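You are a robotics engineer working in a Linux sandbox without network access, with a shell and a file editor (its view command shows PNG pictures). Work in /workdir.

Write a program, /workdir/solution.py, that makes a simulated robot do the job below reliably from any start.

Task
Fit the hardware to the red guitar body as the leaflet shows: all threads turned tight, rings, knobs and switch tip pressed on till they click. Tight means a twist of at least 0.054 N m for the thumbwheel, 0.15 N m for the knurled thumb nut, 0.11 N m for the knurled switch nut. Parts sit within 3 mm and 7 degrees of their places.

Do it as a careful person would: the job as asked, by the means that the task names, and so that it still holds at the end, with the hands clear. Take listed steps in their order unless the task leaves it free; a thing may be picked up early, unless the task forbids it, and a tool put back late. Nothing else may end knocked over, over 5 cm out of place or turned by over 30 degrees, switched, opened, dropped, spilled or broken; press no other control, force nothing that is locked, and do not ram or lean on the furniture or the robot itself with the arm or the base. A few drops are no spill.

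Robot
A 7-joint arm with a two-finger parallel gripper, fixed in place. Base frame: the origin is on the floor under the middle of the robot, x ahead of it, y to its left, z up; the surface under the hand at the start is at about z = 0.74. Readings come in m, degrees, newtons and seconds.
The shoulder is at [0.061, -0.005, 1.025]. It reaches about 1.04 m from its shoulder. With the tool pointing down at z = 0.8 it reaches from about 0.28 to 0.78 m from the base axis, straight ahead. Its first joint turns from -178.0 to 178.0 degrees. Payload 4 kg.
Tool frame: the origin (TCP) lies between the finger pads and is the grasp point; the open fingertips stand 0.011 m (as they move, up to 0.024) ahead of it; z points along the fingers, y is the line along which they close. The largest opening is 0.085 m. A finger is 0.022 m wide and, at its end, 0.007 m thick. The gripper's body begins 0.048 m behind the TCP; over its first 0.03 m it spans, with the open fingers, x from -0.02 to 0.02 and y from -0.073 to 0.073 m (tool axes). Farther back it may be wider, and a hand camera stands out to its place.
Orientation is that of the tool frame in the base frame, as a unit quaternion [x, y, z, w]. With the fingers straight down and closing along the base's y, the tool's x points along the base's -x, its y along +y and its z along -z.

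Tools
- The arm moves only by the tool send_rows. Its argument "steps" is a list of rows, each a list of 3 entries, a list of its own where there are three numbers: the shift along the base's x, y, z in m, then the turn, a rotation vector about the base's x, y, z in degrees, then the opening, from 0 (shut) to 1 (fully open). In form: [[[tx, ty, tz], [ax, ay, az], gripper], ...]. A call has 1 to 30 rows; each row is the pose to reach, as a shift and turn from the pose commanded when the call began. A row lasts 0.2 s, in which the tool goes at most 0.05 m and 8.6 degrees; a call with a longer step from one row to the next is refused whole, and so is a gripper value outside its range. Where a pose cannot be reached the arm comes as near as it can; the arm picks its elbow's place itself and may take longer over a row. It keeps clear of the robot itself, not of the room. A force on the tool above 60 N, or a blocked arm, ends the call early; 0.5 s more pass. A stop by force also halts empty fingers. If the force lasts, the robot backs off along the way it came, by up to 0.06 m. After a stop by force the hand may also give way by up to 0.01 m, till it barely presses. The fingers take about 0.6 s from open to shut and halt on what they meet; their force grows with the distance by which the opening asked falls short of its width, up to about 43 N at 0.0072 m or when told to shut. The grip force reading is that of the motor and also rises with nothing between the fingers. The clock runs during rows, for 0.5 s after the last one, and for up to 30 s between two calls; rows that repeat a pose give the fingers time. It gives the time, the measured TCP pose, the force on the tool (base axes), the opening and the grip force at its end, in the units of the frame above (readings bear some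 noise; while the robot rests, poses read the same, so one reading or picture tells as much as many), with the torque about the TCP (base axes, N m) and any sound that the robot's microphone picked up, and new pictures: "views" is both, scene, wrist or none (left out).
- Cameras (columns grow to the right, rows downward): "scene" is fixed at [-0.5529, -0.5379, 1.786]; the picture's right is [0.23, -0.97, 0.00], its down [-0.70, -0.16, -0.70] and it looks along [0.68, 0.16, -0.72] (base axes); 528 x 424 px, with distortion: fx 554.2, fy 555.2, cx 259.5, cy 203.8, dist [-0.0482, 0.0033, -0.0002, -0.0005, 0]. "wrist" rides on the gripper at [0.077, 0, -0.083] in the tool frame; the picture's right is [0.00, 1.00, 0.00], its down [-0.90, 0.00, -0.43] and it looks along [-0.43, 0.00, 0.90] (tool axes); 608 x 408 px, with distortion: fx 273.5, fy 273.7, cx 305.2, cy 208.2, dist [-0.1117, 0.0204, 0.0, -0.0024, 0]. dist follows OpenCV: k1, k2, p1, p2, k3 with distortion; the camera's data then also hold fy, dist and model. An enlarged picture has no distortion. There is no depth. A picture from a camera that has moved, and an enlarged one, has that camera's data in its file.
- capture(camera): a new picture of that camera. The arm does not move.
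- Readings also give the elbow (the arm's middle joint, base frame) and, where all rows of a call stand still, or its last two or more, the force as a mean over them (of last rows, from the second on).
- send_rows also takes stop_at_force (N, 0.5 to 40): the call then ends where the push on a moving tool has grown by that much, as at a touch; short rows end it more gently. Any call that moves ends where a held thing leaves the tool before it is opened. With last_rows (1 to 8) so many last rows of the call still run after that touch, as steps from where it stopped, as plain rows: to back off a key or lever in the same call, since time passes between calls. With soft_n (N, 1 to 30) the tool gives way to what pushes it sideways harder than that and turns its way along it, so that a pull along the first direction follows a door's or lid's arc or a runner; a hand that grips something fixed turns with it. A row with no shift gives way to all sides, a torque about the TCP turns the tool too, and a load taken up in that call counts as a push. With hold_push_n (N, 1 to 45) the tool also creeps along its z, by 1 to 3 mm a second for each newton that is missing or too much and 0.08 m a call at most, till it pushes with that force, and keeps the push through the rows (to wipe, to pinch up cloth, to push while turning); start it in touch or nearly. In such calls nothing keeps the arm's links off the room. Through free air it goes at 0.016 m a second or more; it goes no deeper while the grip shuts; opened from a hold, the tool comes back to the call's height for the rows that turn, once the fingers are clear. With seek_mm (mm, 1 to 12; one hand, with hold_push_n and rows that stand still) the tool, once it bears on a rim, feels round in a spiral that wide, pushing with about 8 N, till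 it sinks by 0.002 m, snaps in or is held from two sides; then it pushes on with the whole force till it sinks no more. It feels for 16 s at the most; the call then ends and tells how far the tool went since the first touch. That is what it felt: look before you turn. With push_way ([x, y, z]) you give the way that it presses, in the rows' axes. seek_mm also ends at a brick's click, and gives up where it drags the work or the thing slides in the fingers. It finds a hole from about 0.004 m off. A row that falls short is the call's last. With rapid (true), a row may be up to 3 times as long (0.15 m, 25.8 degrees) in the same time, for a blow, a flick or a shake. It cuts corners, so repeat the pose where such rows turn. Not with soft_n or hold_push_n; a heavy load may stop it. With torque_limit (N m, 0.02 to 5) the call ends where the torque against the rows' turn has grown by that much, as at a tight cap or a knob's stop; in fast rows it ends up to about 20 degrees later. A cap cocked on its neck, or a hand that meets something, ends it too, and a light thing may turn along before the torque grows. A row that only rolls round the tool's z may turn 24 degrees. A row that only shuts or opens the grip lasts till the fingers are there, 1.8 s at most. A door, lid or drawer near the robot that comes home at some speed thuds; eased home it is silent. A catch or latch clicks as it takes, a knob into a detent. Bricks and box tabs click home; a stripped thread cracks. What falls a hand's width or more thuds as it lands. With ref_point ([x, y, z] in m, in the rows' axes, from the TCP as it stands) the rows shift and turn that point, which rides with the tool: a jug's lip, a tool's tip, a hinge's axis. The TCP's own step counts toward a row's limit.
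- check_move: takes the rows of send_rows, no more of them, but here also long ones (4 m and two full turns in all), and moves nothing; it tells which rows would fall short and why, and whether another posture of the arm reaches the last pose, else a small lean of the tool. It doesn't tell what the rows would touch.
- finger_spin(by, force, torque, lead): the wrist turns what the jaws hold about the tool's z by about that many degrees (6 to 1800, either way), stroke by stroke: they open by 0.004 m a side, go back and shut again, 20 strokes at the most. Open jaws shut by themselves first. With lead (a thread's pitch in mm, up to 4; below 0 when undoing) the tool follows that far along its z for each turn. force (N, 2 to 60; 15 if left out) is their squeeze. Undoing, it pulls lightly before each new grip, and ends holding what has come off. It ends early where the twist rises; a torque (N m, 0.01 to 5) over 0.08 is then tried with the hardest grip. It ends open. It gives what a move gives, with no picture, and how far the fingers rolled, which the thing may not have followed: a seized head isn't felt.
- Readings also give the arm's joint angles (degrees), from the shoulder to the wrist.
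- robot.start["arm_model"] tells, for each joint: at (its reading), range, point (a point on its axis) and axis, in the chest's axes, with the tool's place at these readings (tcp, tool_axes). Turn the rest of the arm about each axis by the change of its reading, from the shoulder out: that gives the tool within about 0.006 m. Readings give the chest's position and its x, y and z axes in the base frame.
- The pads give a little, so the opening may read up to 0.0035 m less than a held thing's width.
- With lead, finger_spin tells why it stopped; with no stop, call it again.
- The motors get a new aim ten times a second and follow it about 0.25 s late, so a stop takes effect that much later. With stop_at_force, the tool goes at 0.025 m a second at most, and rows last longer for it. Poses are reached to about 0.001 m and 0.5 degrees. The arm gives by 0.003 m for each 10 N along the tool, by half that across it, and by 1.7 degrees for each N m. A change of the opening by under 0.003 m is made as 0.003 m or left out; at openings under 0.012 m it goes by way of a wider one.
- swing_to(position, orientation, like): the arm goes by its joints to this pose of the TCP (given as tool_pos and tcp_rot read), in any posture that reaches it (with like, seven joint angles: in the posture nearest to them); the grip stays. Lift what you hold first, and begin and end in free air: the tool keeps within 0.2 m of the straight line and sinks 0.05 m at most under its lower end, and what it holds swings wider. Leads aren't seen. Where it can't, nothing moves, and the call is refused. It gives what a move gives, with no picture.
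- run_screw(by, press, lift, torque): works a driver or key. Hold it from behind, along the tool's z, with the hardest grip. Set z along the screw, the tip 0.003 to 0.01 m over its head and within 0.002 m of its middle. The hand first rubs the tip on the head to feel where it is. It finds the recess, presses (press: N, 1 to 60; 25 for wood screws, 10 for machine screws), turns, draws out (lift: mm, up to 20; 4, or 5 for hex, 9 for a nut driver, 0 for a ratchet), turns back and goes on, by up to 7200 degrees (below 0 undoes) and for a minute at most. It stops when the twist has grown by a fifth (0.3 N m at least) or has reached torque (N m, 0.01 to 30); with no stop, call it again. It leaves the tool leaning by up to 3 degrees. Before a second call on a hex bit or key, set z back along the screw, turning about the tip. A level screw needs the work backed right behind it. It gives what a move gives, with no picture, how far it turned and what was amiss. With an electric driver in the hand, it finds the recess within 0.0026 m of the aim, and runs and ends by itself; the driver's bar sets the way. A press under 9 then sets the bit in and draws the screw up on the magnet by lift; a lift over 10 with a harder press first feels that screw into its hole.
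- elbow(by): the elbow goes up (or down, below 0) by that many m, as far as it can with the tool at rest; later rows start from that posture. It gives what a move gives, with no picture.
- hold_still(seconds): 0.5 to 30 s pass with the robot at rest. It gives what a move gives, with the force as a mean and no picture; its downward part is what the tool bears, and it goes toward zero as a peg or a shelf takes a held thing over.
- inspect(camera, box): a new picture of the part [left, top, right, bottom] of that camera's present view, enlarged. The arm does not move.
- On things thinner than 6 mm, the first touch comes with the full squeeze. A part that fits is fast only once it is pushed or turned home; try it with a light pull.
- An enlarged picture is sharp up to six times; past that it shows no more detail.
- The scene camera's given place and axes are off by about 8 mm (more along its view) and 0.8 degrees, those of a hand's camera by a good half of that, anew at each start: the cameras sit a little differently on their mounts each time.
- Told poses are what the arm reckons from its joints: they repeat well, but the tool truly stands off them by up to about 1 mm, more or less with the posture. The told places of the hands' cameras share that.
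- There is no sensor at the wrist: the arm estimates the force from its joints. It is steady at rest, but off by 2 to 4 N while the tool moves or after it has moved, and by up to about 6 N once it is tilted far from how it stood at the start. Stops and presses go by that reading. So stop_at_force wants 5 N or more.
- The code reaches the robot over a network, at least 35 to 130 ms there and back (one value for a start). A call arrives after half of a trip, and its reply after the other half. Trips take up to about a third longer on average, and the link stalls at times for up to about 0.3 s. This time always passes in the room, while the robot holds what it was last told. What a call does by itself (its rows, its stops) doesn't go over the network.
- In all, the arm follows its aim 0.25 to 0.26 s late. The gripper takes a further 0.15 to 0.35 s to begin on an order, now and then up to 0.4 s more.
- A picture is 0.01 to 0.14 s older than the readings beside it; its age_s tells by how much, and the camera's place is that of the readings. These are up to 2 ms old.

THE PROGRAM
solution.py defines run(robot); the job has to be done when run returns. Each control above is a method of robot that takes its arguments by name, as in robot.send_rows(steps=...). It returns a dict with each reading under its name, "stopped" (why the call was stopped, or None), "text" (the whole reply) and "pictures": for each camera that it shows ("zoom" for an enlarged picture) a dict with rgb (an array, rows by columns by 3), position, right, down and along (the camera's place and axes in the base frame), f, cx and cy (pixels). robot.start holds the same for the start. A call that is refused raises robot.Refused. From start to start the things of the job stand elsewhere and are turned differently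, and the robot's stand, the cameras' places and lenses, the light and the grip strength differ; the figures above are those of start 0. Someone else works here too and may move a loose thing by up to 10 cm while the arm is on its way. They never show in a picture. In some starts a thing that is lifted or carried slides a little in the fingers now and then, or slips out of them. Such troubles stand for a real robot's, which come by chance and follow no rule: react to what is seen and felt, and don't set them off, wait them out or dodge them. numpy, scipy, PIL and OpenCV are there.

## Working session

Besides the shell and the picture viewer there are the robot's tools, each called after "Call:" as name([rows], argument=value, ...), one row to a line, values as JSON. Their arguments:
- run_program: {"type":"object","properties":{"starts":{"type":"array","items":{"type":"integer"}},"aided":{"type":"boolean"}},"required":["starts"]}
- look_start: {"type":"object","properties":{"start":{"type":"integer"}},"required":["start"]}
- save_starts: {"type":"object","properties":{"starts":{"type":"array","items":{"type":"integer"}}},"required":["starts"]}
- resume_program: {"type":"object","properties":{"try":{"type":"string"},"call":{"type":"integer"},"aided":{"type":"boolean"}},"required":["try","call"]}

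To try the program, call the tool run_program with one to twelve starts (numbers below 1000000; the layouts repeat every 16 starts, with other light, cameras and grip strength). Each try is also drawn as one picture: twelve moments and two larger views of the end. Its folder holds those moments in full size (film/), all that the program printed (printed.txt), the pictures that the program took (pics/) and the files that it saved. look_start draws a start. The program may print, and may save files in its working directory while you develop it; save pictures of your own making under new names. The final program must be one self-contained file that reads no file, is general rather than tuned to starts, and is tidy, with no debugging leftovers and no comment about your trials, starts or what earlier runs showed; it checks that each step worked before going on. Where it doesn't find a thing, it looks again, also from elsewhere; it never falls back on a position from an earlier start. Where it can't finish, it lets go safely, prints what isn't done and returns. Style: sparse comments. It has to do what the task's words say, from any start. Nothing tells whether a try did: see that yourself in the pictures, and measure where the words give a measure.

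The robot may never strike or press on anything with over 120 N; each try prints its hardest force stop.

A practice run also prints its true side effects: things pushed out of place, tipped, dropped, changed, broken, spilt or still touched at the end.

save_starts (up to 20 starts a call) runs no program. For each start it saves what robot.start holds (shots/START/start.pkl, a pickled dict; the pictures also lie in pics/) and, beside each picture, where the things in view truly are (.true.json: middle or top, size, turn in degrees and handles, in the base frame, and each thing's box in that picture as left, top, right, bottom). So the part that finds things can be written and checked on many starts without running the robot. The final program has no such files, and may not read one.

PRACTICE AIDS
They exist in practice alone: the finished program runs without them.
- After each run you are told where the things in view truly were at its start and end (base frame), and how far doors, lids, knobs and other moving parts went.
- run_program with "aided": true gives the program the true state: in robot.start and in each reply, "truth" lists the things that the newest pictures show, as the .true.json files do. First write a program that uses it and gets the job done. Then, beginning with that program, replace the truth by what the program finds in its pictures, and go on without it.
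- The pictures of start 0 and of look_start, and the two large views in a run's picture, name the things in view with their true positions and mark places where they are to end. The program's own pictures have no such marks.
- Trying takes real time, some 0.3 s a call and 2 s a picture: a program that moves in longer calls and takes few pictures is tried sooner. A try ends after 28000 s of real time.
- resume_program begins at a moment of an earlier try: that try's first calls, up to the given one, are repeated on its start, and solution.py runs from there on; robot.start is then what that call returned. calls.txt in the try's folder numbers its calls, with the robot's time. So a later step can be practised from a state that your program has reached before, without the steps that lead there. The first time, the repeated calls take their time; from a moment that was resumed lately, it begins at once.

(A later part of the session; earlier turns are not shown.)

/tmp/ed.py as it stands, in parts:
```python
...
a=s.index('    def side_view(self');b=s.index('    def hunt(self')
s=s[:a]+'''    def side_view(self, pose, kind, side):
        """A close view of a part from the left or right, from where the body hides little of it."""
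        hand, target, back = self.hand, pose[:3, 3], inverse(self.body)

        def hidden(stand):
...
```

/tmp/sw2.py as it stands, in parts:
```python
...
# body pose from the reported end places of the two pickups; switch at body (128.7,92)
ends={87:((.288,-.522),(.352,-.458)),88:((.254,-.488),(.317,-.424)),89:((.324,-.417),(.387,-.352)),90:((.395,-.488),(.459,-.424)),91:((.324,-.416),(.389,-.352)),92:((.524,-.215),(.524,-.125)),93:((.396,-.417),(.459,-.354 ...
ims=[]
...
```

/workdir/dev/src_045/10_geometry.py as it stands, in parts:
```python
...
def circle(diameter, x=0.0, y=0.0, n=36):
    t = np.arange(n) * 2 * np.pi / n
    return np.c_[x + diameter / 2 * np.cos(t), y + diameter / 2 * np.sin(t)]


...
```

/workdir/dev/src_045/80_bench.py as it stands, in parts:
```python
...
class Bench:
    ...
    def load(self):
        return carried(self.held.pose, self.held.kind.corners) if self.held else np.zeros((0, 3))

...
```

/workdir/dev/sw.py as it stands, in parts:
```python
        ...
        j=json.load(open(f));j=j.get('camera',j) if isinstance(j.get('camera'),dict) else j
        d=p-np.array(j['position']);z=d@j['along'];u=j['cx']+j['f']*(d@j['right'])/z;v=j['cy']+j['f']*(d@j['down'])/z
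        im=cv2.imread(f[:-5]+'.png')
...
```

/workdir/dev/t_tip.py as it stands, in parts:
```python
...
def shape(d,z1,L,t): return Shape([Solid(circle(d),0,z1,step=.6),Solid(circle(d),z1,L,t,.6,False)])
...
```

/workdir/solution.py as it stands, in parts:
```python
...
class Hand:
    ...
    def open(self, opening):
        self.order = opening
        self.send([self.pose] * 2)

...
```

Call:
run_program(starts=[87,88,89,90,91,92,93,94,95,128,135,136])

```text
start 87: the program ran to its end; ended at 1776 s after 831 calls; force stops 0; side effects: none; picture: runs/046_start87/film.png
truly, at the start (base frame, m): pickup pad middle [0.058, -0.561, 0.744], turned -130.0 degrees; silver pickup middle [0.05, -0.663, 0.751], turned -144.0 degrees; pickup pad middle [0.544, -0.095, 0.744], turned -110.0 degrees; black pickup middle [0.477, -0.157, 0.751], turned 66.0 degrees; guitar bridge middle [0.657, -0.344, 0.747], turned -102.0 degrees; tailpiece middle [0.714, -0.463, 0.747], turned -68.0 degrees; switch washer middle [0.104, -0.729, 0.749], turned -135.0 degrees; pickguard middle [0.216, -0.779, 0.749], turned -135.0 degrees; pickup ring middle [0.181, -0.688, 0.743], turned -137.0 degrees; pickup ring middle [0.513, -0.277, 0.743], turned -135.0 degrees; thumbwheel middle [0.549, -0.221, 0.744], turned -133.0 degrees; knurled thumb nut middle [0.399, -0.193, 0.745], turned -64.0 degrees; thumbwheel middle [0.572, -0.176, 0.751], turned -135.0 degrees; knurled thumb nut middle [0.481, -0.297, 0.745], turned -146.0 degrees; gold knob middle [0.341, -0.847, 0.747], turned -13.0 degrees; gold knob middle [0.765, -0.304, 0.747], turned 9.0 degrees
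truly, at the end (base frame, m): silver pickup middle [0.288, -0.522, 0.785], turned -135.0 degrees; black pickup middle [0.352, -0.458, 0.785], turned 45.0 degrees; guitar bridge middle [0.383, -0.427, 0.801], turned -135.0 degrees; tailpiece middle [0.414, -0.395, 0.795], turned -135.0 degrees; switch washer middle [0.293, -0.647, 0.787], turned -127.0 degrees; pickguard middle [0.233, -0.473, 0.794], turned -135.0 degrees; pickup ring middle [0.288, -0.522, 0.79], turned -135.0 degrees; pickup ring middle [0.352, -0.458, 0.79], turned -135.0 degrees; thumbwheel middle [0.409, -0.453, 0.792], turned -146.0 degrees; knurled thumb nut middle [0.443, -0.425, 0.801], turned -104.0 degrees; thumbwheel middle [0.357, -0.401, 0.792], turned -139.0 degrees; knurled thumb nut middle [0.385, -0.367, 0.801], turned 121.0 degrees; gold knob middle [0.279, -0.4, 0.795], turned -139.0 degrees; gold knob middle [0.298, -0.352, 0.795], turned -27.0 degrees; black knob middle [0.334, -0.316, 0.795], turned -63.0 degrees; black knob middle [0.385, -0.306, 0.795], turned -151.0 degrees
All the hardware is fitted.

start 88: the program ran to its end; ended at 1789 s after 846 calls; force stops 0; side effects: none; picture: runs/046_start88/film.png
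truly, at the start (base frame, m): pickup pad middle [0.006, -0.52, 0.744], turned -135.0 degrees; silver pickup middle [-0.034, -0.6, 0.751], turned -16.0 degrees; pickup pad middle [0.38, -0.166, 0.744], turned -159.0 degrees; black pickup middle [0.439, -0.076, 0.751], turned -94.0 degrees; guitar bridge middle [0.681, -0.402, 0.747], turned -51.0 degrees; tailpiece middle [0.643, -0.289, 0.747], turned 146.0 degrees; switch washer middle [0.069, -0.694, 0.749], turned -135.0 degrees; pickguard middle [0.18, -0.743, 0.749], turned -135.0 degrees; pickup ring middle [0.079, -0.602, 0.743], turned 145.0 degrees; pickup ring middle [0.488, -0.273, 0.743], turned 41.0 degrees; thumbwheel middle [0.501, -0.176, 0.751], turned -135.0 degrees; knurled thumb nut middle [0.577, -0.342, 0.745], turned -90.0 degrees; thumbwheel middle [0.56, -0.168, 0.745], turned -125.0 degrees; knurled thumb nut middle [0.235, -0.233, 0.745], turned 77.0 degrees; gold knob middle [0.157, -0.668, 0.747], turned 139.0 degrees; gold knob middle [0.617, -0.184, 0.747], turned 174.0 degrees
truly, at the end (base frame, m): silver pickup middle [0.254, -0.488, 0.785], turned 45.0 degrees; black pickup middle [0.317, -0.424, 0.785], turned -135.0 degrees; guitar bridge middle [0.349, -0.393, 0.801], turned -135.0 degrees; tailpiece middle [0.38, -0.361, 0.795], turned 45.0 degrees; switch washer middle [0.26, -0.612, 0.787], turned -121.0 degrees; pickguard middle [0.199, -0.438, 0.794], turned -135.0 degrees; pickup ring middle [0.317, -0.424, 0.79], turned -135.0 degrees; pickup ring middle [0.254, -0.487, 0.79], turned -135.0 degrees; thumbwheel middle [0.375, -0.419, 0.792], turned -163.0 degrees; knurled thumb nut middle [0.35, -0.332, 0.801], turned -107.0 degrees; thumbwheel middle [0.322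, -0.366, 0.792], turned -151.0 degrees; knurled thumb nut middle [0.409, -0.39, 0.801], turned 59.0 degrees; gold knob middle [0.245, -0.366, 0.795], turned 153.0 degrees; gold knob middle [0.264, -0.317, 0.795], turned 130.0 degrees; black knob middle [0.3, -0.281, 0.795], turned 89.0 degrees; black knob middle [0.351, -0.271, 0.795], turned 99.0 degrees
All the hardware is fitted.

start 89: the program ran to its end; ended at 1786 s after 829 calls; force stops 0; side effects: none; picture: runs/046_start89/film.png
truly, at the start (base frame, m): pickup pad middle [0.08, -0.46, 0.744], turned -138.0 degrees; silver pickup middle [0.005, -0.504, 0.751], turned 101.0 degrees; pickup pad middle [0.448, -0.064, 0.744], turned -134.0 degrees; black pickup middle [0.529, -0.042, 0.751], turned -55.0 degrees; guitar bridge middle [0.723, -0.249, 0.747], turned -46.0 degrees; tailpiece middle [0.759, -0.349, 0.747], turned -122.0 degrees; switch washer middle [0.139, -0.623, 0.749], turned -135.0 degrees; pickguard middle [0.259, -0.675, 0.749], turned -141.0 degrees; pickup ring middle [0.169, -0.567, 0.743], turned 41.0 degrees; pickup ring middle [0.558, -0.17, 0.743], turned 72.0 degrees; thumbwheel middle [0.586, -0.117, 0.744], turned -127.0 degrees; knurled thumb nut middle [0.58, 0.015, 0.745], turned -99.0 degrees; thumbwheel middle [0.607, -0.07, 0.751], turned -135.0 degrees; knurled thumb nut middle [0.438, -0.116, 0.745], turned -48.0 degrees; gold knob middle [0.025, -0.591, 0.747], turned 152.0 degrees; gold knob middle [0.629, -0.241, 0.747], turned 114.0 degrees
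truly, at the end (base frame, m): silver pickup middle [0.324, -0.417, 0.785], turned -135.0 degrees; black pickup middle [0.387, -0.352, 0.785], turned -135.0 degrees; guitar bridge middle [0.418, -0.321, 0.801], turned -135.0 degrees; tailpiece middle [0.449, -0.289, 0.795], turned -135.0 degrees; switch washer middle [0.33, -0.541, 0.787], turned -113.0 degrees; pickguard middle [0.268, -0.367, 0.794], turned -135.0 degrees; pickup ring middle [0.323, -0.416, 0.79], turned 45.0 degrees; pickup ring middle [0.387, -0.353, 0.79], turned 45.0 degrees; thumbwheel middle [0.444, -0.347, 0.792], turned -130.0 degrees; knurled thumb nut middle [0.478, -0.319, 0.801], turned -152.0 degrees; thumbwheel middle [0.392, -0.295, 0.792], turned 180.0 degrees; knurled thumb nut middle [0.42, -0.261, 0.801], turned -128.0 degrees; gold knob middle [0.315, -0.295, 0.795], turned -160.0 degrees; gold knob middle [0.333, -0.246, 0.795], turned 89.0 degrees; black knob middle [0.369, -0.21, 0.795], turned 176.0 degrees; black knob middle [0.42, -0.2, 0.795], turned -91.0 degrees
All the hardware is fitted.

start 90: the program ran to its end; ended at 1865 s after 859 calls; force stops 0; side effects: none; picture: runs/046_start90/film.png
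truly, at the start (base frame, m): pickup pad middle [0.117, -0.692, 0.744], turned -42.0 degrees; silver pickup middle [0.034, -0.605, 0.751], turned 48.0 degrees; pickup pad middle [0.545, -0.177, 0.744], turned -152.0 degrees; black pickup middle [0.575, -0.091, 0.751], turned 70.0 degrees; guitar bridge middle [0.758, -0.147, 0.747], turned -122.0 degrees; tailpiece middle [0.802, -0.423, 0.747], turned -173.0 degrees; switch washer middle [0.21, -0.694, 0.749], turned -135.0 degrees; pickguard middle [0.322, -0.743, 0.749], turned -135.0 degrees; pickup ring middle [0.173, -0.619, 0.743], turned 59.0 degrees; pickup ring middle [0.61, -0.257, 0.743], turned -133.0 degrees; thumbwheel middle [0.643, -0.176, 0.751], turned -135.0 degrees; knurled thumb nut middle [0.763, -0.298, 0.745], turned 173.0 degrees; thumbwheel middle [0.695, -0.156, 0.744], turned -144.0 degrees; knurled thumb nut middle [0.489, -0.121, 0.745], turned -83.0 degrees; gold knob middle [0.209, -0.409, 0.747], turned -18.0 degrees; gold knob middle [0.716, -0.274, 0.747], turned -9.0 degrees
truly, at the end (base frame, m): silver pickup middle [0.395, -0.488, 0.785], turned 45.0 degrees; pickup pad middle [0.457, -0.424, 0.77], turned -135.0 degrees; black pickup middle [0.459, -0.424, 0.785], turned 45.0 degrees; guitar bridge middle [0.49, -0.393, 0.801], turned -135.0 degrees; tailpiece middle [0.52, -0.362, 0.795], turned -135.0 degrees; switch washer middle [0.4, -0.611, 0.787], turned -124.0 degrees; pickguard middle [0.339, -0.439, 0.794], turned -135.0 degrees; pickup ring middle [0.458, -0.424, 0.79], turned 45.0 degrees; pickup ring middle [0.395, -0.488, 0.79], turned 45.0 degrees; thumbwheel middle [0.463, -0.367, 0.792], turned 159.0 degrees; knurled thumb nut middle [0.491, -0.333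, 0.801], turned 149.0 degrees; thumbwheel middle [0.515, -0.419, 0.792], turned -171.0 degrees; knurled thumb nut middle [0.549, -0.391, 0.801], turned -123.0 degrees; gold knob middle [0.386, -0.366, 0.795], turned -2.0 degrees; gold knob middle [0.405, -0.317, 0.795], turned -28.0 degrees; black knob middle [0.492, -0.271, 0.795], turned 52.0 degrees
Setback: the pickguard was not gripped.
All the hardware is fitted.

start 91: the program ran to its end; ended at 1918 s after 955 calls; force stops 0; side effects: none; picture: runs/046_start91/film.png
truly, at the start (base frame, m): pickup pad middle [0.149, -0.51, 0.744], turned -38.0 degrees; silver pickup middle [0.068, -0.56, 0.751], turned -118.0 degrees; pickup pad middle [0.454, -0.107, 0.744], turned -136.0 degrees; black pickup middle [0.505, -0.011, 0.751], turned -16.0 degrees; guitar bridge middle [0.531, -0.186, 0.747], turned -143.0 degrees; tailpiece middle [0.699, -0.237, 0.747], turned -67.0 degrees; switch washer middle [0.164, -0.613, 0.749], turned -135.0 degrees; pickguard middle [0.257, -0.676, 0.749], turned -138.0 degrees; pickup ring middle [0.195, -0.598, 0.744], turned 94.0 degrees; pickup ring middle [0.612, -0.032, 0.744], turned 83.0 degrees; thumbwheel middle [0.572, -0.105, 0.751], turned -135.0 degrees; knurled thumb nut middle [0.589, -0.238, 0.745], turned 94.0 degrees; thumbwheel middle [0.625, -0.083, 0.744], turned -136.0 degrees; knurled thumb nut middle [0.335, -0.127, 0.745], turned -163.0 degrees; gold knob middle [-0.037, -0.551, 0.747], turned -47.0 degrees; gold knob middle [0.683, -0.138, 0.747], turned -17.0 degrees
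truly, at the end (base frame, m): silver pickup middle [0.324, -0.416, 0.785], turned -135.0 degrees; black pickup middle [0.389, -0.352, 0.785], turned -135.0 degrees; guitar bridge middle [0.42, -0.321, 0.801], turned -135.0 degrees; tailpiece middle [0.451, -0.289, 0.795], turned -135.0 degrees; switch washer middle [0.331, -0.54, 0.787], turned -179.0 degrees; pickguard middle [0.27, -0.367, 0.794], turned -135.0 degrees; pickup ring middle [0.389, -0.352, 0.79], turned 45.0 degrees; pickup ring middle [0.325, -0.416, 0.79], turned 45.0 degrees; thumbwheel middle [0.446, -0.347, 0.792], turned 160.0 degrees; knurled thumb nut middle [0.422, -0.261, 0.801], turned 51.0 degrees; thumbwheel middle [0.394, -0.295, 0.792], turned -146.0 degrees; knurled thumb nut middle [0.48, -0.319, 0.801], turned 159.0 degrees; gold knob middle [0.316, -0.294, 0.795], turned 7.0 degrees; gold knob middle [0.336, -0.245, 0.795], turned -49.0 degrees; black knob middle [0.423, -0.2, 0.795], turned 16.0 degrees; black knob middle [0.372, -0.209, 0.795], turned -151.0 degrees
Setback: the ring is not fast.
All the hardware is fitted.

start 92: the program ran to its end; ended at 2405 s after 1190 calls; force stops 0; side effects: none; picture: runs/046_start92/film.png
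truly, at the start (base frame, m): pickup pad middle [0.541, -0.42, 0.744], turned 104.0 degrees; silver pickup middle [0.435, -0.452, 0.751], turned -87.0 degrees; pickup pad middle [0.383, 0.123, 0.744], turned -90.0 degrees; black pickup middle [0.359, 0.215, 0.751], turned 9.0 degrees; guitar bridge middle [0.802, 0.189, 0.747], turned 49.0 degrees; tailpiece middle [0.768, 0.116, 0.747], turned -74.0 degrees; switch washer middle [0.549, -0.513, 0.746], turned -85.0 degrees; pickguard middle [0.653, -0.448, 0.749], turned -90.0 degrees; pickup ring middle [0.772, -0.488, 0.743], turned 85.0 degrees; pickup ring middle [0.495, 0.101, 0.743], turned -87.0 degrees; thumbwheel middle [0.479, 0.18, 0.751], turned -90.0 degrees; knurled thumb nut middle [0.41, 0.227, 0.745], turned 88.0 degrees; thumbwheel middle [0.494, 0.229, 0.744], turned -99.0 degrees; knurled thumb nut middle [0.344, 0.15, 0.745], turned -172.0 degrees; gold knob middle [0.355, -0.421, 0.747], turned -125.0 degrees; gold knob middle [0.675, 0.211, 0.747], turned -89.0 degrees
truly, at the end (base frame, m): silver pickup middle [0.524, -0.215, 0.785], turned -90.0 degrees; black pickup middle [0.524, -0.125, 0.785], turned -90.0 degrees; guitar bridge middle [0.523, -0.081, 0.801], turned 90.0 degrees; tailpiece middle [0.524, -0.036, 0.795], turned -90.0 degrees; pickguard middle [0.45, -0.219, 0.794], turned -90.0 degrees; pickup ring middle [0.524, -0.125, 0.79], turned -90.0 degrees; pickup ring middle [0.524, -0.215, 0.79], turned 90.0 degrees; thumbwheel middle [0.487, -0.081, 0.792], turned -118.0 degrees; knurled thumb nut middle [0.565, -0.037, 0.801], turned 38.0 degrees; thumbwheel middle [0.561, -0.081, 0.792], turned -108.0 degrees; knurled thumb nut middle [0.483, -0.037, 0.801],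 turned -124.0 degrees; gold knob middle [0.432, -0.135, 0.795], turned -88.0 degrees; gold knob middle [0.411, -0.087, 0.795], turned -127.0 degrees; black knob middle [0.44, 0.007, 0.795], turned 2.0 degrees; black knob middle [0.411, -0.036, 0.795], turned 28.0 degrees; electric guitar body middle [0.523, -0.15, 0.776], turned -90.0 degrees
Setback: the switch washer did not come up.
Setback: the switch washer cannot be gripped where it seems to lie.
Setback: the switch washer had to be given more room.
Setback: the switch washer was not gripped.
Setback: the switch washer had to be given more room.
Setback: the switch washer cannot be gripped where it seems to lie.
Setback: the switch washer cannot be gripped where it seems to lie.
Setback: the switch washer cannot be gripped where it seems to lie.
Setback: the switch washer cannot be gripped where it seems to lie.
Setback: the switch washer cannot be gripped where it seems to lie.
Setback: the switch washer cannot be gripped where it seems to lie.
Setback: the switch washer had to be given more room.
Setback: the switch washer was not gripped.
Setback: the knob is not where it was.
All the hardware is fitted.

start 93: the program ran to its end; ended at 1969 s after 914 calls; force stops 0; side effects: none; picture: runs/046_start93/film.png
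truly, at the start (base frame, m): pickup pad middle [0.123, -0.481, 0.744], turned -154.0 degrees; silver pickup middle [0.071, -0.559, 0.751], turned -18.0 degrees; pickup pad middle [0.509, -0.1, 0.744], turned -132.0 degrees; black pickup middle [0.636, 0.003, 0.751], turned -154.0 degrees; guitar bridge middle [0.628, -0.16, 0.747], turned 57.0 degrees; tailpiece middle [0.704, -0.249, 0.747], turned -160.0 degrees; switch washer middle [0.206, -0.646, 0.746], turned -143.0 degrees; pickguard middle [0.314, -0.657, 0.749], turned -130.0 degrees; pickup ring middle [0.19, -0.53, 0.743], turned -41.0 degrees; pickup ring middle [0.762, -0.148, 0.743], turned 111.0 degrees; thumbwheel middle [0.643, -0.105, 0.751], turned -135.0 degrees; knurled thumb nut middle [0.572, -0.039, 0.745], turned -26.0 degrees; thumbwheel middle [0.678, -0.07, 0.751], turned -135.0 degrees; knurled thumb nut middle [0.611, -0.074, 0.745], turned 121.0 degrees; gold knob middle [0.839, -0.171, 0.747], turned 102.0 degrees; black knob middle [0.316, -0.78, 0.747], turned -54.0 degrees
truly, at the end (base frame, m): silver pickup middle [0.396, -0.417, 0.785], turned 45.0 degrees; black pickup middle [0.459, -0.354, 0.785], turned -135.0 degrees; guitar bridge middle [0.49, -0.322, 0.801], turned 45.0 degrees; tailpiece middle [0.521, -0.292, 0.795], turned -135.0 degrees; switch washer middle [0.401, -0.541, 0.787], turned -77.0 degrees; pickguard middle [0.34, -0.368, 0.794], turned -135.0 degrees; pickup ring middle [0.395, -0.417, 0.79], turned 45.0 degrees; pickup ring middle [0.459, -0.353, 0.79], turned 45.0 degrees; thumbwheel middle [0.516, -0.348, 0.792], turned -142.0 degrees; knurled thumb nut middle [0.492, -0.262, 0.801], turned -78.0 degrees; thumbwheel middle [0.464, -0.296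, 0.792], turned -131.0 degrees; knurled thumb nut middle [0.55, -0.32, 0.801], turned 71.0 degrees; gold knob middle [0.387, -0.295, 0.795], turned -53.0 degrees; gold knob middle [0.406, -0.246, 0.795], turned 85.0 degrees; black knob middle [0.493, -0.201, 0.795], turned -6.0 degrees; black knob middle [0.442, -0.21, 0.795], turned 140.0 degrees
All the hardware is fitted.

start 94: the program ran to its end; ended at 1948 s after 900 calls; force stops 0; side effects: none; picture: runs/046_start94/film.png
truly, at the start (base frame, m): pickup pad middle [0.172, -0.551, 0.744], turned -136.0 degrees; silver pickup middle [0.079, -0.565, 0.751], turned -37.0 degrees; pickup pad middle [0.551, -0.165, 0.744], turned 131.0 degrees; black pickup middle [0.616, -0.099, 0.751], turned 139.0 degrees; guitar bridge middle [0.636, -0.312, 0.747], turned -135.0 degrees; tailpiece middle [0.764, -0.289, 0.747], turned 49.0 degrees; switch washer middle [0.208, -0.717, 0.746], turned -133.0 degrees; pickguard middle [0.322, -0.743, 0.749], turned -135.0 degrees; pickup ring middle [0.233, -0.643, 0.743], turned 33.0 degrees; pickup ring middle [0.659, -0.224, 0.744], turned -91.0 degrees; thumbwheel middle [0.643, -0.176, 0.751], turned -135.0 degrees; knurled thumb nut middle [0.416, -0.189, 0.745], turned 54.0 degrees; thumbwheel middle [0.679, -0.14, 0.751], turned -143.0 degrees; knurled thumb nut middle [0.519, -0.118, 0.745], turned 132.0 degrees; gold knob middle [0.115, -0.62, 0.747], turned -18.0 degrees; gold knob middle [0.722, -0.322, 0.747], turned -113.0 degrees
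truly, at the end (base frame, m): silver pickup middle [0.395, -0.487, 0.785], turned 45.0 degrees; black pickup middle [0.458, -0.424, 0.785], turned 45.0 degrees; guitar bridge middle [0.489, -0.394, 0.801], turned -135.0 degrees; tailpiece middle [0.521, -0.362, 0.795], turned 45.0 degrees; switch washer middle [0.4, -0.612, 0.787], turned -141.0 degrees; pickguard middle [0.339, -0.439, 0.794], turned -135.0 degrees; pickup ring middle [0.458, -0.424, 0.79], turned 45.0 degrees; pickup ring middle [0.394, -0.488, 0.79], turned -135.0 degrees; thumbwheel middle [0.515, -0.419, 0.792], turned -106.0 degrees; knurled thumb nut middle [0.492, -0.333, 0.801], turned 25.0 degrees; thumbwheel middle [0.463, -0.367, 0.792], turned 163.0 degrees; knurled thumb nut middle [0.549, -0.391, 0.801], turned 89.0 degrees; gold knob middle [0.405, -0.317, 0.795], turned 26.0 degrees; gold knob middle [0.386, -0.366, 0.795], turned -140.0 degrees; black knob middle [0.492, -0.271, 0.795], turned -16.0 degrees; black knob middle [0.442, -0.281, 0.795], turned 113.0 degrees
Setback: the pickguard was not gripped.
All the hardware is fitted.

start 95: the program ran to its end; ended at 1635 s after 766 calls; force stops 0; side effects: none; picture: runs/046_start95/film.png
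truly, at the start (base frame, m): pickup pad middle [-0.015, -0.597, 0.744], turned -159.0 degrees; silver pickup middle [-0.071, -0.688, 0.751], turned -143.0 degrees; pickup pad middle [0.332, -0.188, 0.744], turned -135.0 degrees; black pickup middle [0.457, -0.076, 0.751], turned 47.0 degrees; guitar bridge middle [0.545, -0.328, 0.747], turned -143.0 degrees; tailpiece middle [0.617, -0.442, 0.747], turned -56.0 degrees; switch washer middle [0.033, -0.729, 0.749], turned -135.0 degrees; pickguard middle [0.145, -0.779, 0.749], turned -135.0 degrees; pickup ring middle [0.096, -0.707, 0.743], turned -133.0 degrees; pickup ring middle [0.435, -0.268, 0.743], turned -130.0 degrees; thumbwheel middle [0.466, -0.211, 0.751], turned -135.0 degrees; knurled thumb nut middle [0.41, -0.148, 0.745], turned 60.0 degrees; thumbwheel middle [0.516, -0.188, 0.744], turned -139.0 degrees; knurled thumb nut middle [0.537, -0.137, 0.745], turned -90.0 degrees; gold knob middle [-0.138, -0.608, 0.747], turned 79.0 degrees; gold knob middle [0.551, -0.247, 0.747], turned 144.0 degrees
truly, at the end (base frame, m): silver pickup middle [0.218, -0.521, 0.785], turned -135.0 degrees; black pickup middle [0.282, -0.458, 0.785], turned 45.0 degrees; guitar bridge middle [0.313, -0.427, 0.801], turned -135.0 degrees; tailpiece middle [0.345, -0.395, 0.795], turned -135.0 degrees; switch washer middle [0.222, -0.645, 0.787], turned -119.0 degrees; pickguard middle [0.164, -0.472, 0.794], turned -135.0 degrees; pickup ring middle [0.282, -0.458, 0.79], turned -135.0 degrees; pickup ring middle [0.218, -0.521, 0.79], turned -135.0 degrees; thumbwheel middle [0.34, -0.453, 0.792], turned -154.0 degrees; knurled thumb nut middle [0.316, -0.367, 0.801], turned 18.0 degrees; thumbwheel middle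 [0.288, -0.4, 0.792], turned -172.0 degrees; knurled thumb nut middle [0.374, -0.425, 0.801], turned -127.0 degrees; gold knob middle [0.21, -0.399, 0.795], turned 123.0 degrees; gold knob middle [0.23, -0.351, 0.795], turned 110.0 degrees; black knob middle [0.266, -0.315, 0.795], turned 112.0 degrees; black knob middle [0.317, -0.305, 0.795], turned -129.0 degrees
All the hardware is fitted.

start 128: the program ran to its end; ended at 2004 s after 984 calls; force stops 0; side effects: none; picture: runs/046_start128/film.png
truly, at the start (base frame, m): pickup pad middle [0.151, -0.432, 0.744], turned -133.0 degrees; silver pickup middle [0.024, -0.487, 0.751], turned 65.0 degrees; pickup pad middle [0.521, -0.099, 0.744], turned -130.0 degrees; black pickup middle [0.56, 0.051, 0.751], turned -163.0 degrees; guitar bridge middle [0.711, -0.276, 0.747], turned -122.0 degrees; tailpiece middle [0.798, -0.285, 0.747], turned 29.0 degrees; switch washer middle [0.162, -0.609, 0.746], turned -128.0 degrees; pickguard middle [0.286, -0.637, 0.749], turned -135.0 degrees; pickup ring middle [0.194, -0.532, 0.743], turned 26.0 degrees; pickup ring middle [0.595, -0.164, 0.743], turned -128.0 degrees; thumbwheel middle [0.614, -0.08, 0.747], turned -138.0 degrees; knurled thumb nut middle [0.707, -0.124, 0.745], turned -99.0 degrees; thumbwheel middle [0.655, -0.041, 0.744], turned -141.0 degrees; knurled thumb nut middle [0.526, -0.008, 0.745], turned -150.0 degrees; gold knob middle [0.104, -0.554, 0.747], turned -91.0 degrees; gold knob middle [0.71, -0.208, 0.747], turned -126.0 degrees
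truly, at the end (base frame, m): silver pickup middle [0.36, -0.381, 0.785], turned 45.0 degrees; black pickup middle [0.424, -0.318, 0.785], turned -135.0 degrees; guitar bridge middle [0.454, -0.286, 0.801], turned -135.0 degrees; tailpiece middle [0.485, -0.255, 0.795], turned 45.0 degrees; switch washer middle [0.366, -0.506, 0.787], turned -65.0 degrees; pickguard middle [0.305, -0.332, 0.794], turned -135.0 degrees; pickup ring middle [0.423, -0.317, 0.79], turned 45.0 degrees; pickup ring middle [0.36, -0.381, 0.79], turned 45.0 degrees; thumbwheel middle [0.428, -0.26, 0.792], turned -104.0 degrees; knurled thumb nut middle [0.514, -0.284, 0.801], turned -153.0 degrees; thumbwheel middle [0.481, -0.312, 0.792], turned -148.0 degrees; knurled thumb nut middle [0.456, -0.226, 0.801], turned 169.0 degrees; gold knob middle [0.351, -0.259, 0.795], turned -49.0 degrees; gold knob middle [0.37, -0.211, 0.795], turned -146.0 degrees; black knob middle [0.406, -0.174, 0.795], turned 121.0 degrees; black knob middle [0.457, -0.164, 0.795], turned -152.0 degrees
Setback: the arm was held up on its way (stopped in row 6: the held thing left the tool; the commanded pose is now the measured one).
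Also, the thumb nut has slipped out of the fingers.
Setback: the pad sits askew in the fingers.
Setback: the pad is not where it was.
Setback: the arm was held up on its way (stopped in row 6: the held thing left the tool; the commanded pose is now the measured one).
Also, the pickup has slipped out of the fingers.
All the hardware is fitted.

start 135: the program ran to its end; ended at 2022 s after 949 calls; force stops 0; side effects: none; picture: runs/046_start135/film.png
truly, at the start (base frame, m): pickup pad middle [0.058, -0.561, 0.744], turned -130.0 degrees; silver pickup middle [0.05, -0.663, 0.751], turned -144.0 degrees; pickup pad middle [0.544, -0.095, 0.744], turned -110.0 degrees; black pickup middle [0.477, -0.157, 0.751], turned 66.0 degrees; guitar bridge middle [0.657, -0.344, 0.747], turned -102.0 degrees; tailpiece middle [0.714, -0.463, 0.747], turned -68.0 degrees; switch washer middle [0.104, -0.729, 0.749], turned -135.0 degrees; pickguard middle [0.216, -0.779, 0.749], turned -135.0 degrees; pickup ring middle [0.181, -0.688, 0.743], turned -137.0 degrees; pickup ring middle [0.513, -0.277, 0.743], turned -135.0 degrees; thumbwheel middle [0.549, -0.221, 0.744], turned -133.0 degrees; knurled thumb nut middle [0.399, -0.193, 0.745], turned -64.0 degrees; thumbwheel middle [0.572, -0.176, 0.751], turned -135.0 degrees; knurled thumb nut middle [0.481, -0.297, 0.745], turned -146.0 degrees; gold knob middle [0.341, -0.847, 0.747], turned -13.0 degrees; gold knob middle [0.765, -0.304, 0.747], turned 9.0 degrees
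truly, at the end (base frame, m): silver pickup middle [0.289, -0.523, 0.785], turned -135.0 degrees; black pickup middle [0.353, -0.459, 0.785], turned 45.0 degrees; guitar bridge middle [0.383, -0.427, 0.801], turned -135.0 degrees; tailpiece middle [0.414, -0.396, 0.795], turned -136.0 degrees; pickguard middle [0.233, -0.474, 0.794], turned -135.0 degrees; pickup ring middle [0.352, -0.459, 0.79], turned -135.0 degrees; pickup ring middle [0.289, -0.523, 0.79], turned -135.0 degrees; thumbwheel middle [0.41, -0.454, 0.792], turned -155.0 degrees; knurled thumb nut middle [0.443, -0.426, 0.801], turned -102.0 degrees; thumbwheel middle [0.357, -0.402, 0.792], turned -102.0 degrees; knurled thumb nut middle [0.385, -0.368, 0.801], turned 112.0 degrees; gold knob middle [0.28, -0.401, 0.795], turned -133.0 degrees; gold knob middle [0.299, -0.352, 0.795], turned -17.0 degrees; black knob middle [0.335, -0.316, 0.795], turned -65.0 degrees; black knob middle [0.386, -0.306, 0.795], turned -143.0 degrees; electric guitar body middle [0.334, -0.477, 0.776], turned -135.0 degrees
Setback: the pickguard was not gripped.
All the hardware is fitted.

start 136: the program ran to its end; ended at 1837 s after 850 calls; force stops 0; side effects: none; picture: runs/046_start136/film.png
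truly, at the start (base frame, m): pickup pad middle [0.006, -0.52, 0.744], turned -135.0 degrees; silver pickup middle [-0.034, -0.6, 0.751], turned -16.0 degrees; pickup pad middle [0.38, -0.166, 0.744], turned -159.0 degrees; black pickup middle [0.439, -0.076, 0.751], turned -94.0 degrees; guitar bridge middle [0.681, -0.402, 0.747], turned -51.0 degrees; tailpiece middle [0.643, -0.289, 0.747], turned 146.0 degrees; switch washer middle [0.069, -0.694, 0.749], turned -135.0 degrees; pickguard middle [0.18, -0.743, 0.749], turned -135.0 degrees; pickup ring middle [0.079, -0.602, 0.743], turned 145.0 degrees; pickup ring middle [0.488, -0.273, 0.743], turned 41.0 degrees; thumbwheel middle [0.501, -0.176, 0.751], turned -135.0 degrees; knurled thumb nut middle [0.577, -0.342, 0.745], turned -90.0 degrees; thumbwheel middle [0.56, -0.168, 0.745], turned -125.0 degrees; knurled thumb nut middle [0.235, -0.233, 0.745], turned 77.0 degrees; gold knob middle [0.157, -0.668, 0.747], turned 139.0 degrees; gold knob middle [0.617, -0.184, 0.747], turned 174.0 degrees
truly, at the end (base frame, m): silver pickup middle [0.253, -0.487, 0.785], turned 45.0 degrees; black pickup middle [0.317, -0.424, 0.785], turned -135.0 degrees; guitar bridge middle [0.348, -0.393, 0.801], turned -135.0 degrees; tailpiece middle [0.379, -0.362, 0.795], turned 45.0 degrees; switch washer middle [0.259, -0.611, 0.787], turned -120.0 degrees; pickguard middle [0.198, -0.438, 0.794], turned -135.0 degrees; pickup ring middle [0.317, -0.424, 0.79], turned -135.0 degrees; pickup ring middle [0.253, -0.487, 0.79], turned -135.0 degrees; thumbwheel middle [0.374, -0.419, 0.792], turned -111.0 degrees; knurled thumb nut middle [0.408, -0.391, 0.801], turned -115.0 degrees; thumbwheel middle [0.322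, -0.367, 0.792], turned -153.0 degrees; knurled thumb nut middle [0.35, -0.333, 0.801], turned 66.0 degrees; gold knob middle [0.264, -0.317, 0.795], turned 166.0 degrees; gold knob middle [0.245, -0.366, 0.795], turned 128.0 degrees; black knob middle [0.3, -0.281, 0.795], turned 94.0 degrees; black knob middle [0.351, -0.271, 0.795], turned 104.0 degrees
Setback: the pad is not where it was.
All the hardware is fitted.
```

```bash
cd /workdir; python3 - <<'E'
s=open('dev/sw.py').read()
import re
new="ends={87:((.288,-.522),(.352,-.458)),88:((.254,-.488),(.317,-.424)),89:((.324,-.417),(.387,-.352)),90:((.395,-.488),(.459,-.424)),91:((.324,-.416),(.389,-.352)),92:((.524,-.215),(.524,-.125)),93:((.396,-.417),(.459,-.354)),94:((.395,-.487),(.458,-.424)),95:((.218,-.521),(.282,-.458)),128:((.36,-.381),(.424,-.318)),135:((.289,-.523),(.353,-.459)),136:((.253,-.487),(.317,-.424))}"
open('/tmp/sw2.py','w').write(re.sub(r'ends=\{.*',new,s).replace('045_','046_'))
E
timeout 100 python3 /tmp/sw2.py; cmp solution.py runs/046_start87/solution.py && cmp solution.py runs/045_start75/solution.py && echo unchanged; for d in runs/04[56]_start*; do echo "$(basename $d): slips $(grep -c 'slipped out' $d/printed.txt) setbacks $(grep -c Setback $d/printed.txt) $(tail -1 $d/printed.txt)"; done
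```

```text
unchanged
045_start75: slips 2 setbacks 2 All the hardware is fitted.
045_start76: slips 0 setbacks 8 All the hardware is fitted.
045_start77: slips 0 setbacks 0 All the hardware is fitted.
045_start78: slips 0 setbacks 1 All the hardware is fitted.
045_start79: slips 2 setbacks 3 All the hardware is fitted.
045_start80: slips 0 setbacks 0 All the hardware is fitted.
045_start81: slips 0 setbacks 0 All the hardware is fitted.
045_start82: slips 0 setbacks 1 All the hardware is fitted.
045_start83: slips 0 setbacks 0 All the hardware is fitted.
045_start84: slips 0 setbacks 0 All the hardware is fitted.
045_start85: slips 0 setbacks 0 All the hardware is fitted.
045_start86: slips 3 setbacks 3 All the hardware is fitted.
046_start128: slips 2 setbacks 4 All the hardware is fitted.
046_start135: slips 0 setbacks 1 All the hardware is fitted.
046_start136: slips 0 setbacks 1 All the hardware is fitted.
046_start87: slips 0 setbacks 0 All the hardware is fitted.
046_start88: slips 0 setbacks 0 All the hardware is fitted.
046_start89: slips 0 setbacks 0 All the hardware is fitted.
046_start90: slips 0 setbacks 1 All the hardware is fitted.
046_start91: slips 0 setbacks 1 All the hardware is fitted.
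046_start92: slips 0 setbacks 14 All the hardware is fitted.
046_start93: slips 0 setbacks 0 All the hardware is fitted.
046_start94: slips 0 setbacks 1 All the hardware is fitted.
046_start95: slips 0 setbacks 0 All the hardware is fitted.
```

View /workdir/v/a.png

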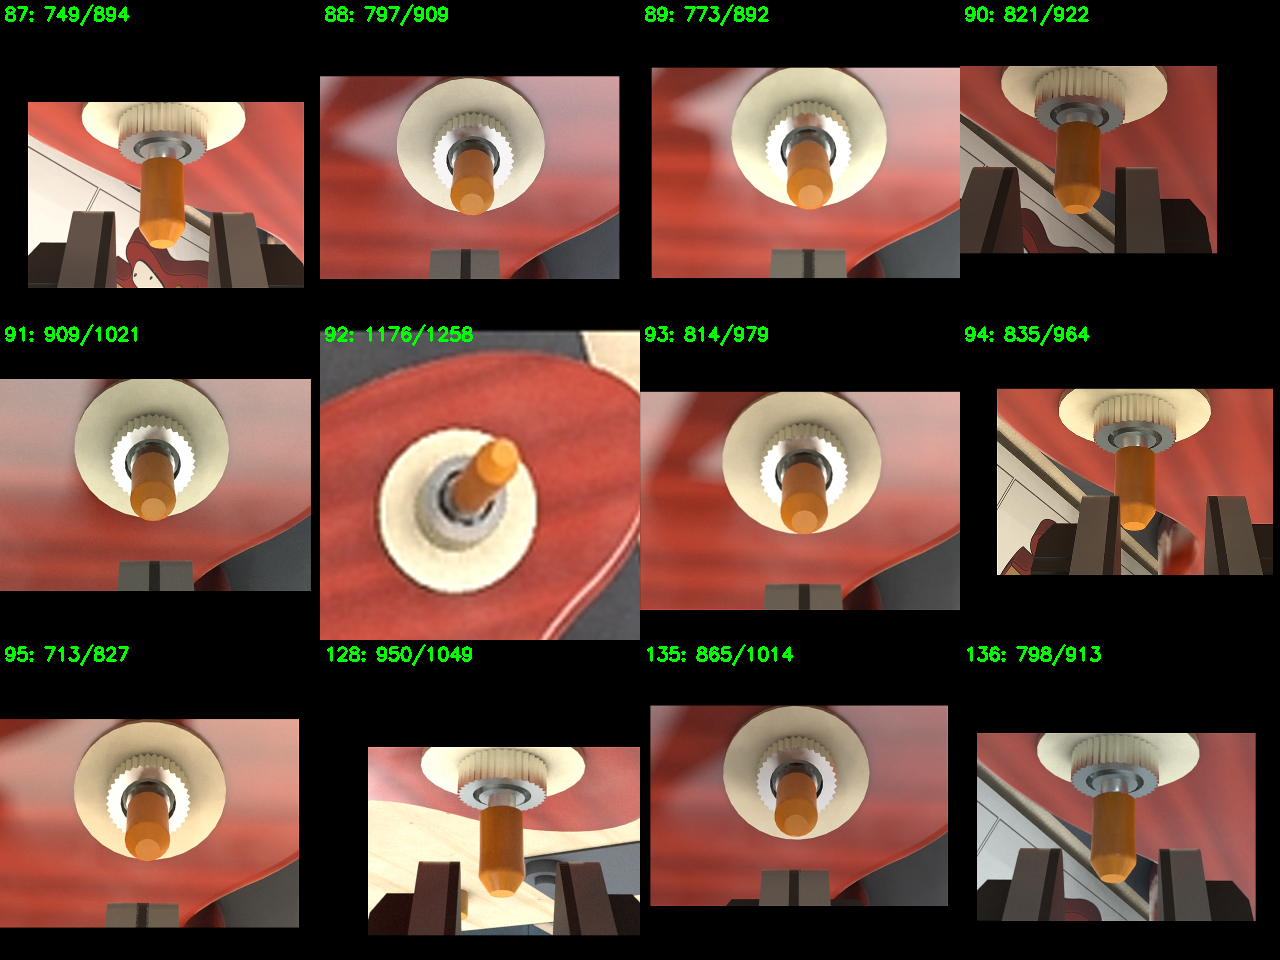

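View /workdir/runs/046_start90/film.png

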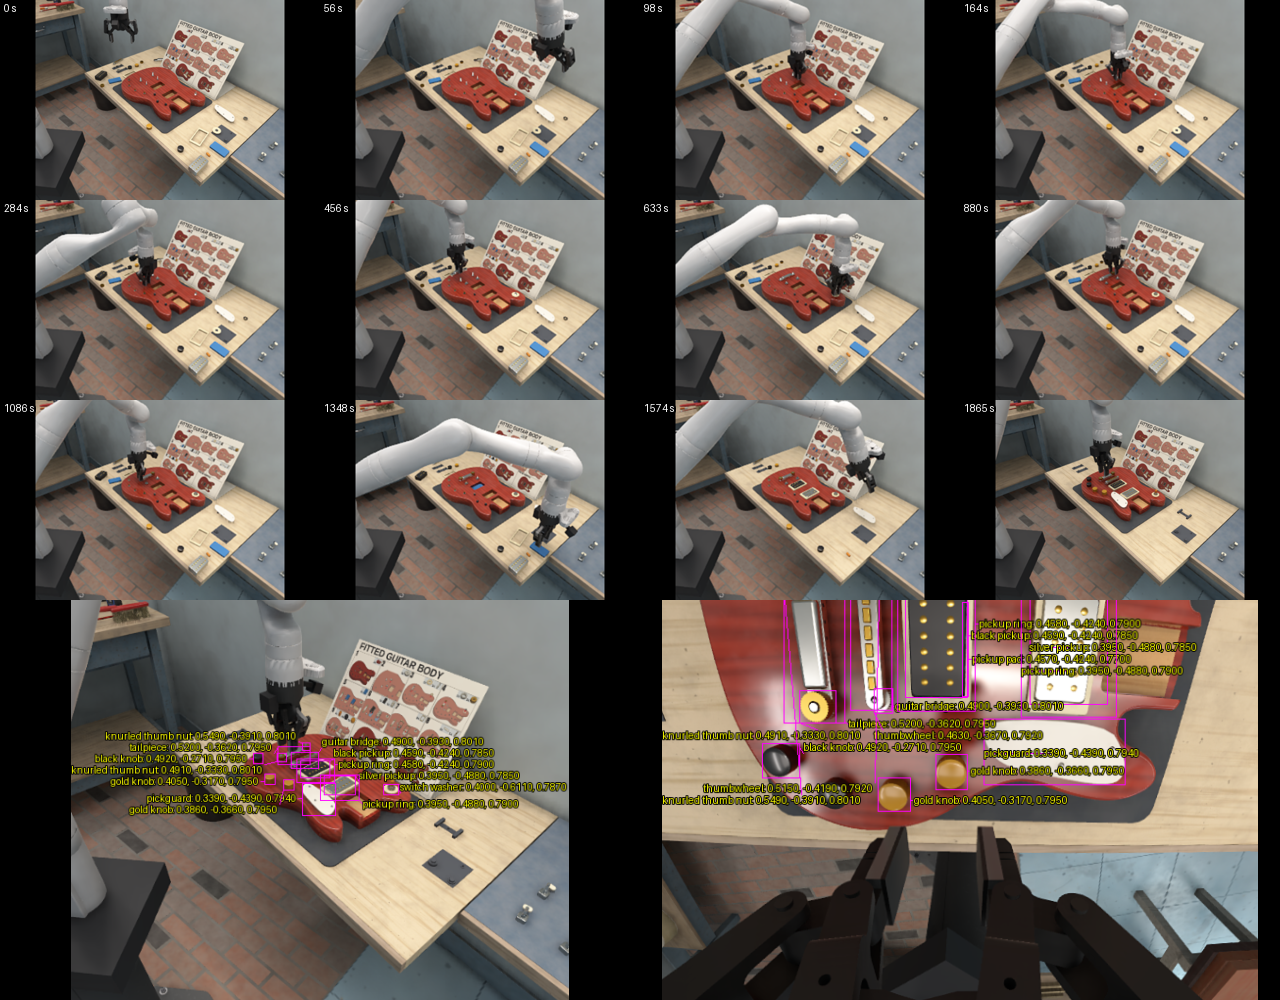

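```bash
cd /workdir && timeout 100 python3 - <<'E'
import glob,json,cv2,numpy as np
p=np.array([.441,-.281,.795]);ims=[]
for f in sorted(glob.glob('runs/046_start90/pics/*_zoom.json'),key=lambda f:int(f.split('/')[-1].split('_')[0])):
    j=json.load(open(f));d=p-np.array(j['position']);z=d@j['along'];u=j['cx']+j['f']*(d@j['right'])/z;v=j['cy']+j['f']*(d@j['down'])/z
    im=cv2.imread(f[:-5]+'.png')
    if z>0 and 0<u<im.shape[1] and 0<v<im.shape[0]:
        o=np.zeros((420,620,3),np.uint8);o[:im.shape[0],:im.shape[1]]=im[:420,:620];cv2.circle(o,(int(u),int(v)),5,(0,255,0),2);cv2.putText(o,f.split('/')[-1],(4,24),0,.7,(0,255,0),2);ims.append(o)
last=cv2.imread(sorted(glob.glob('runs/046_start90/film/*.png'))[-1]);print(last.shape)
h,w=last.shape[:2];ims=ims[-3:]+[cv2.resize(last[int(.3*h):int(.6*h),int(.27*w):int(.63*w)],(620,420),interpolation=cv2.INTER_CUBIC)]
cv2.imwrite('v/a.png',np.vstack([np.hstack(ims[:2]),np.hstack(ims[2:])]))
E
```

```text
(400, 640, 3)
```

View /workdir/v/a.png

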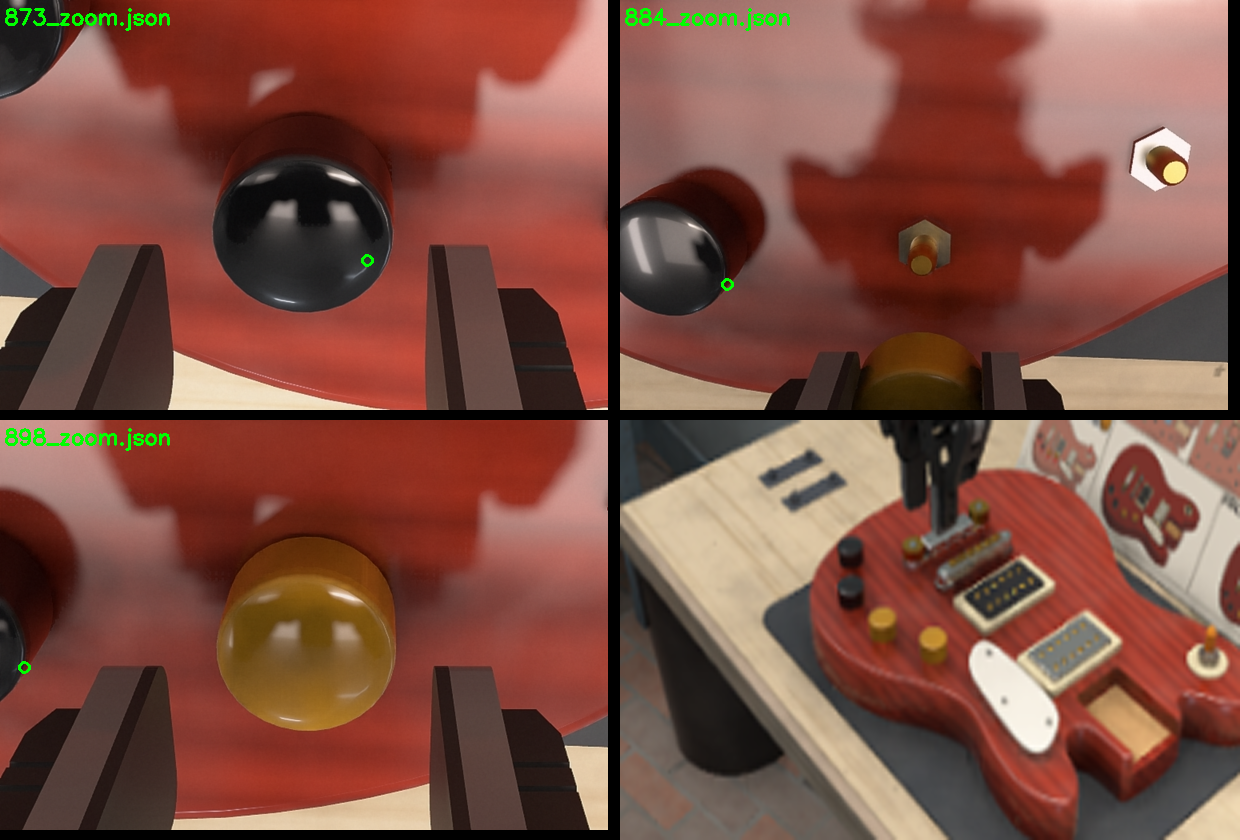

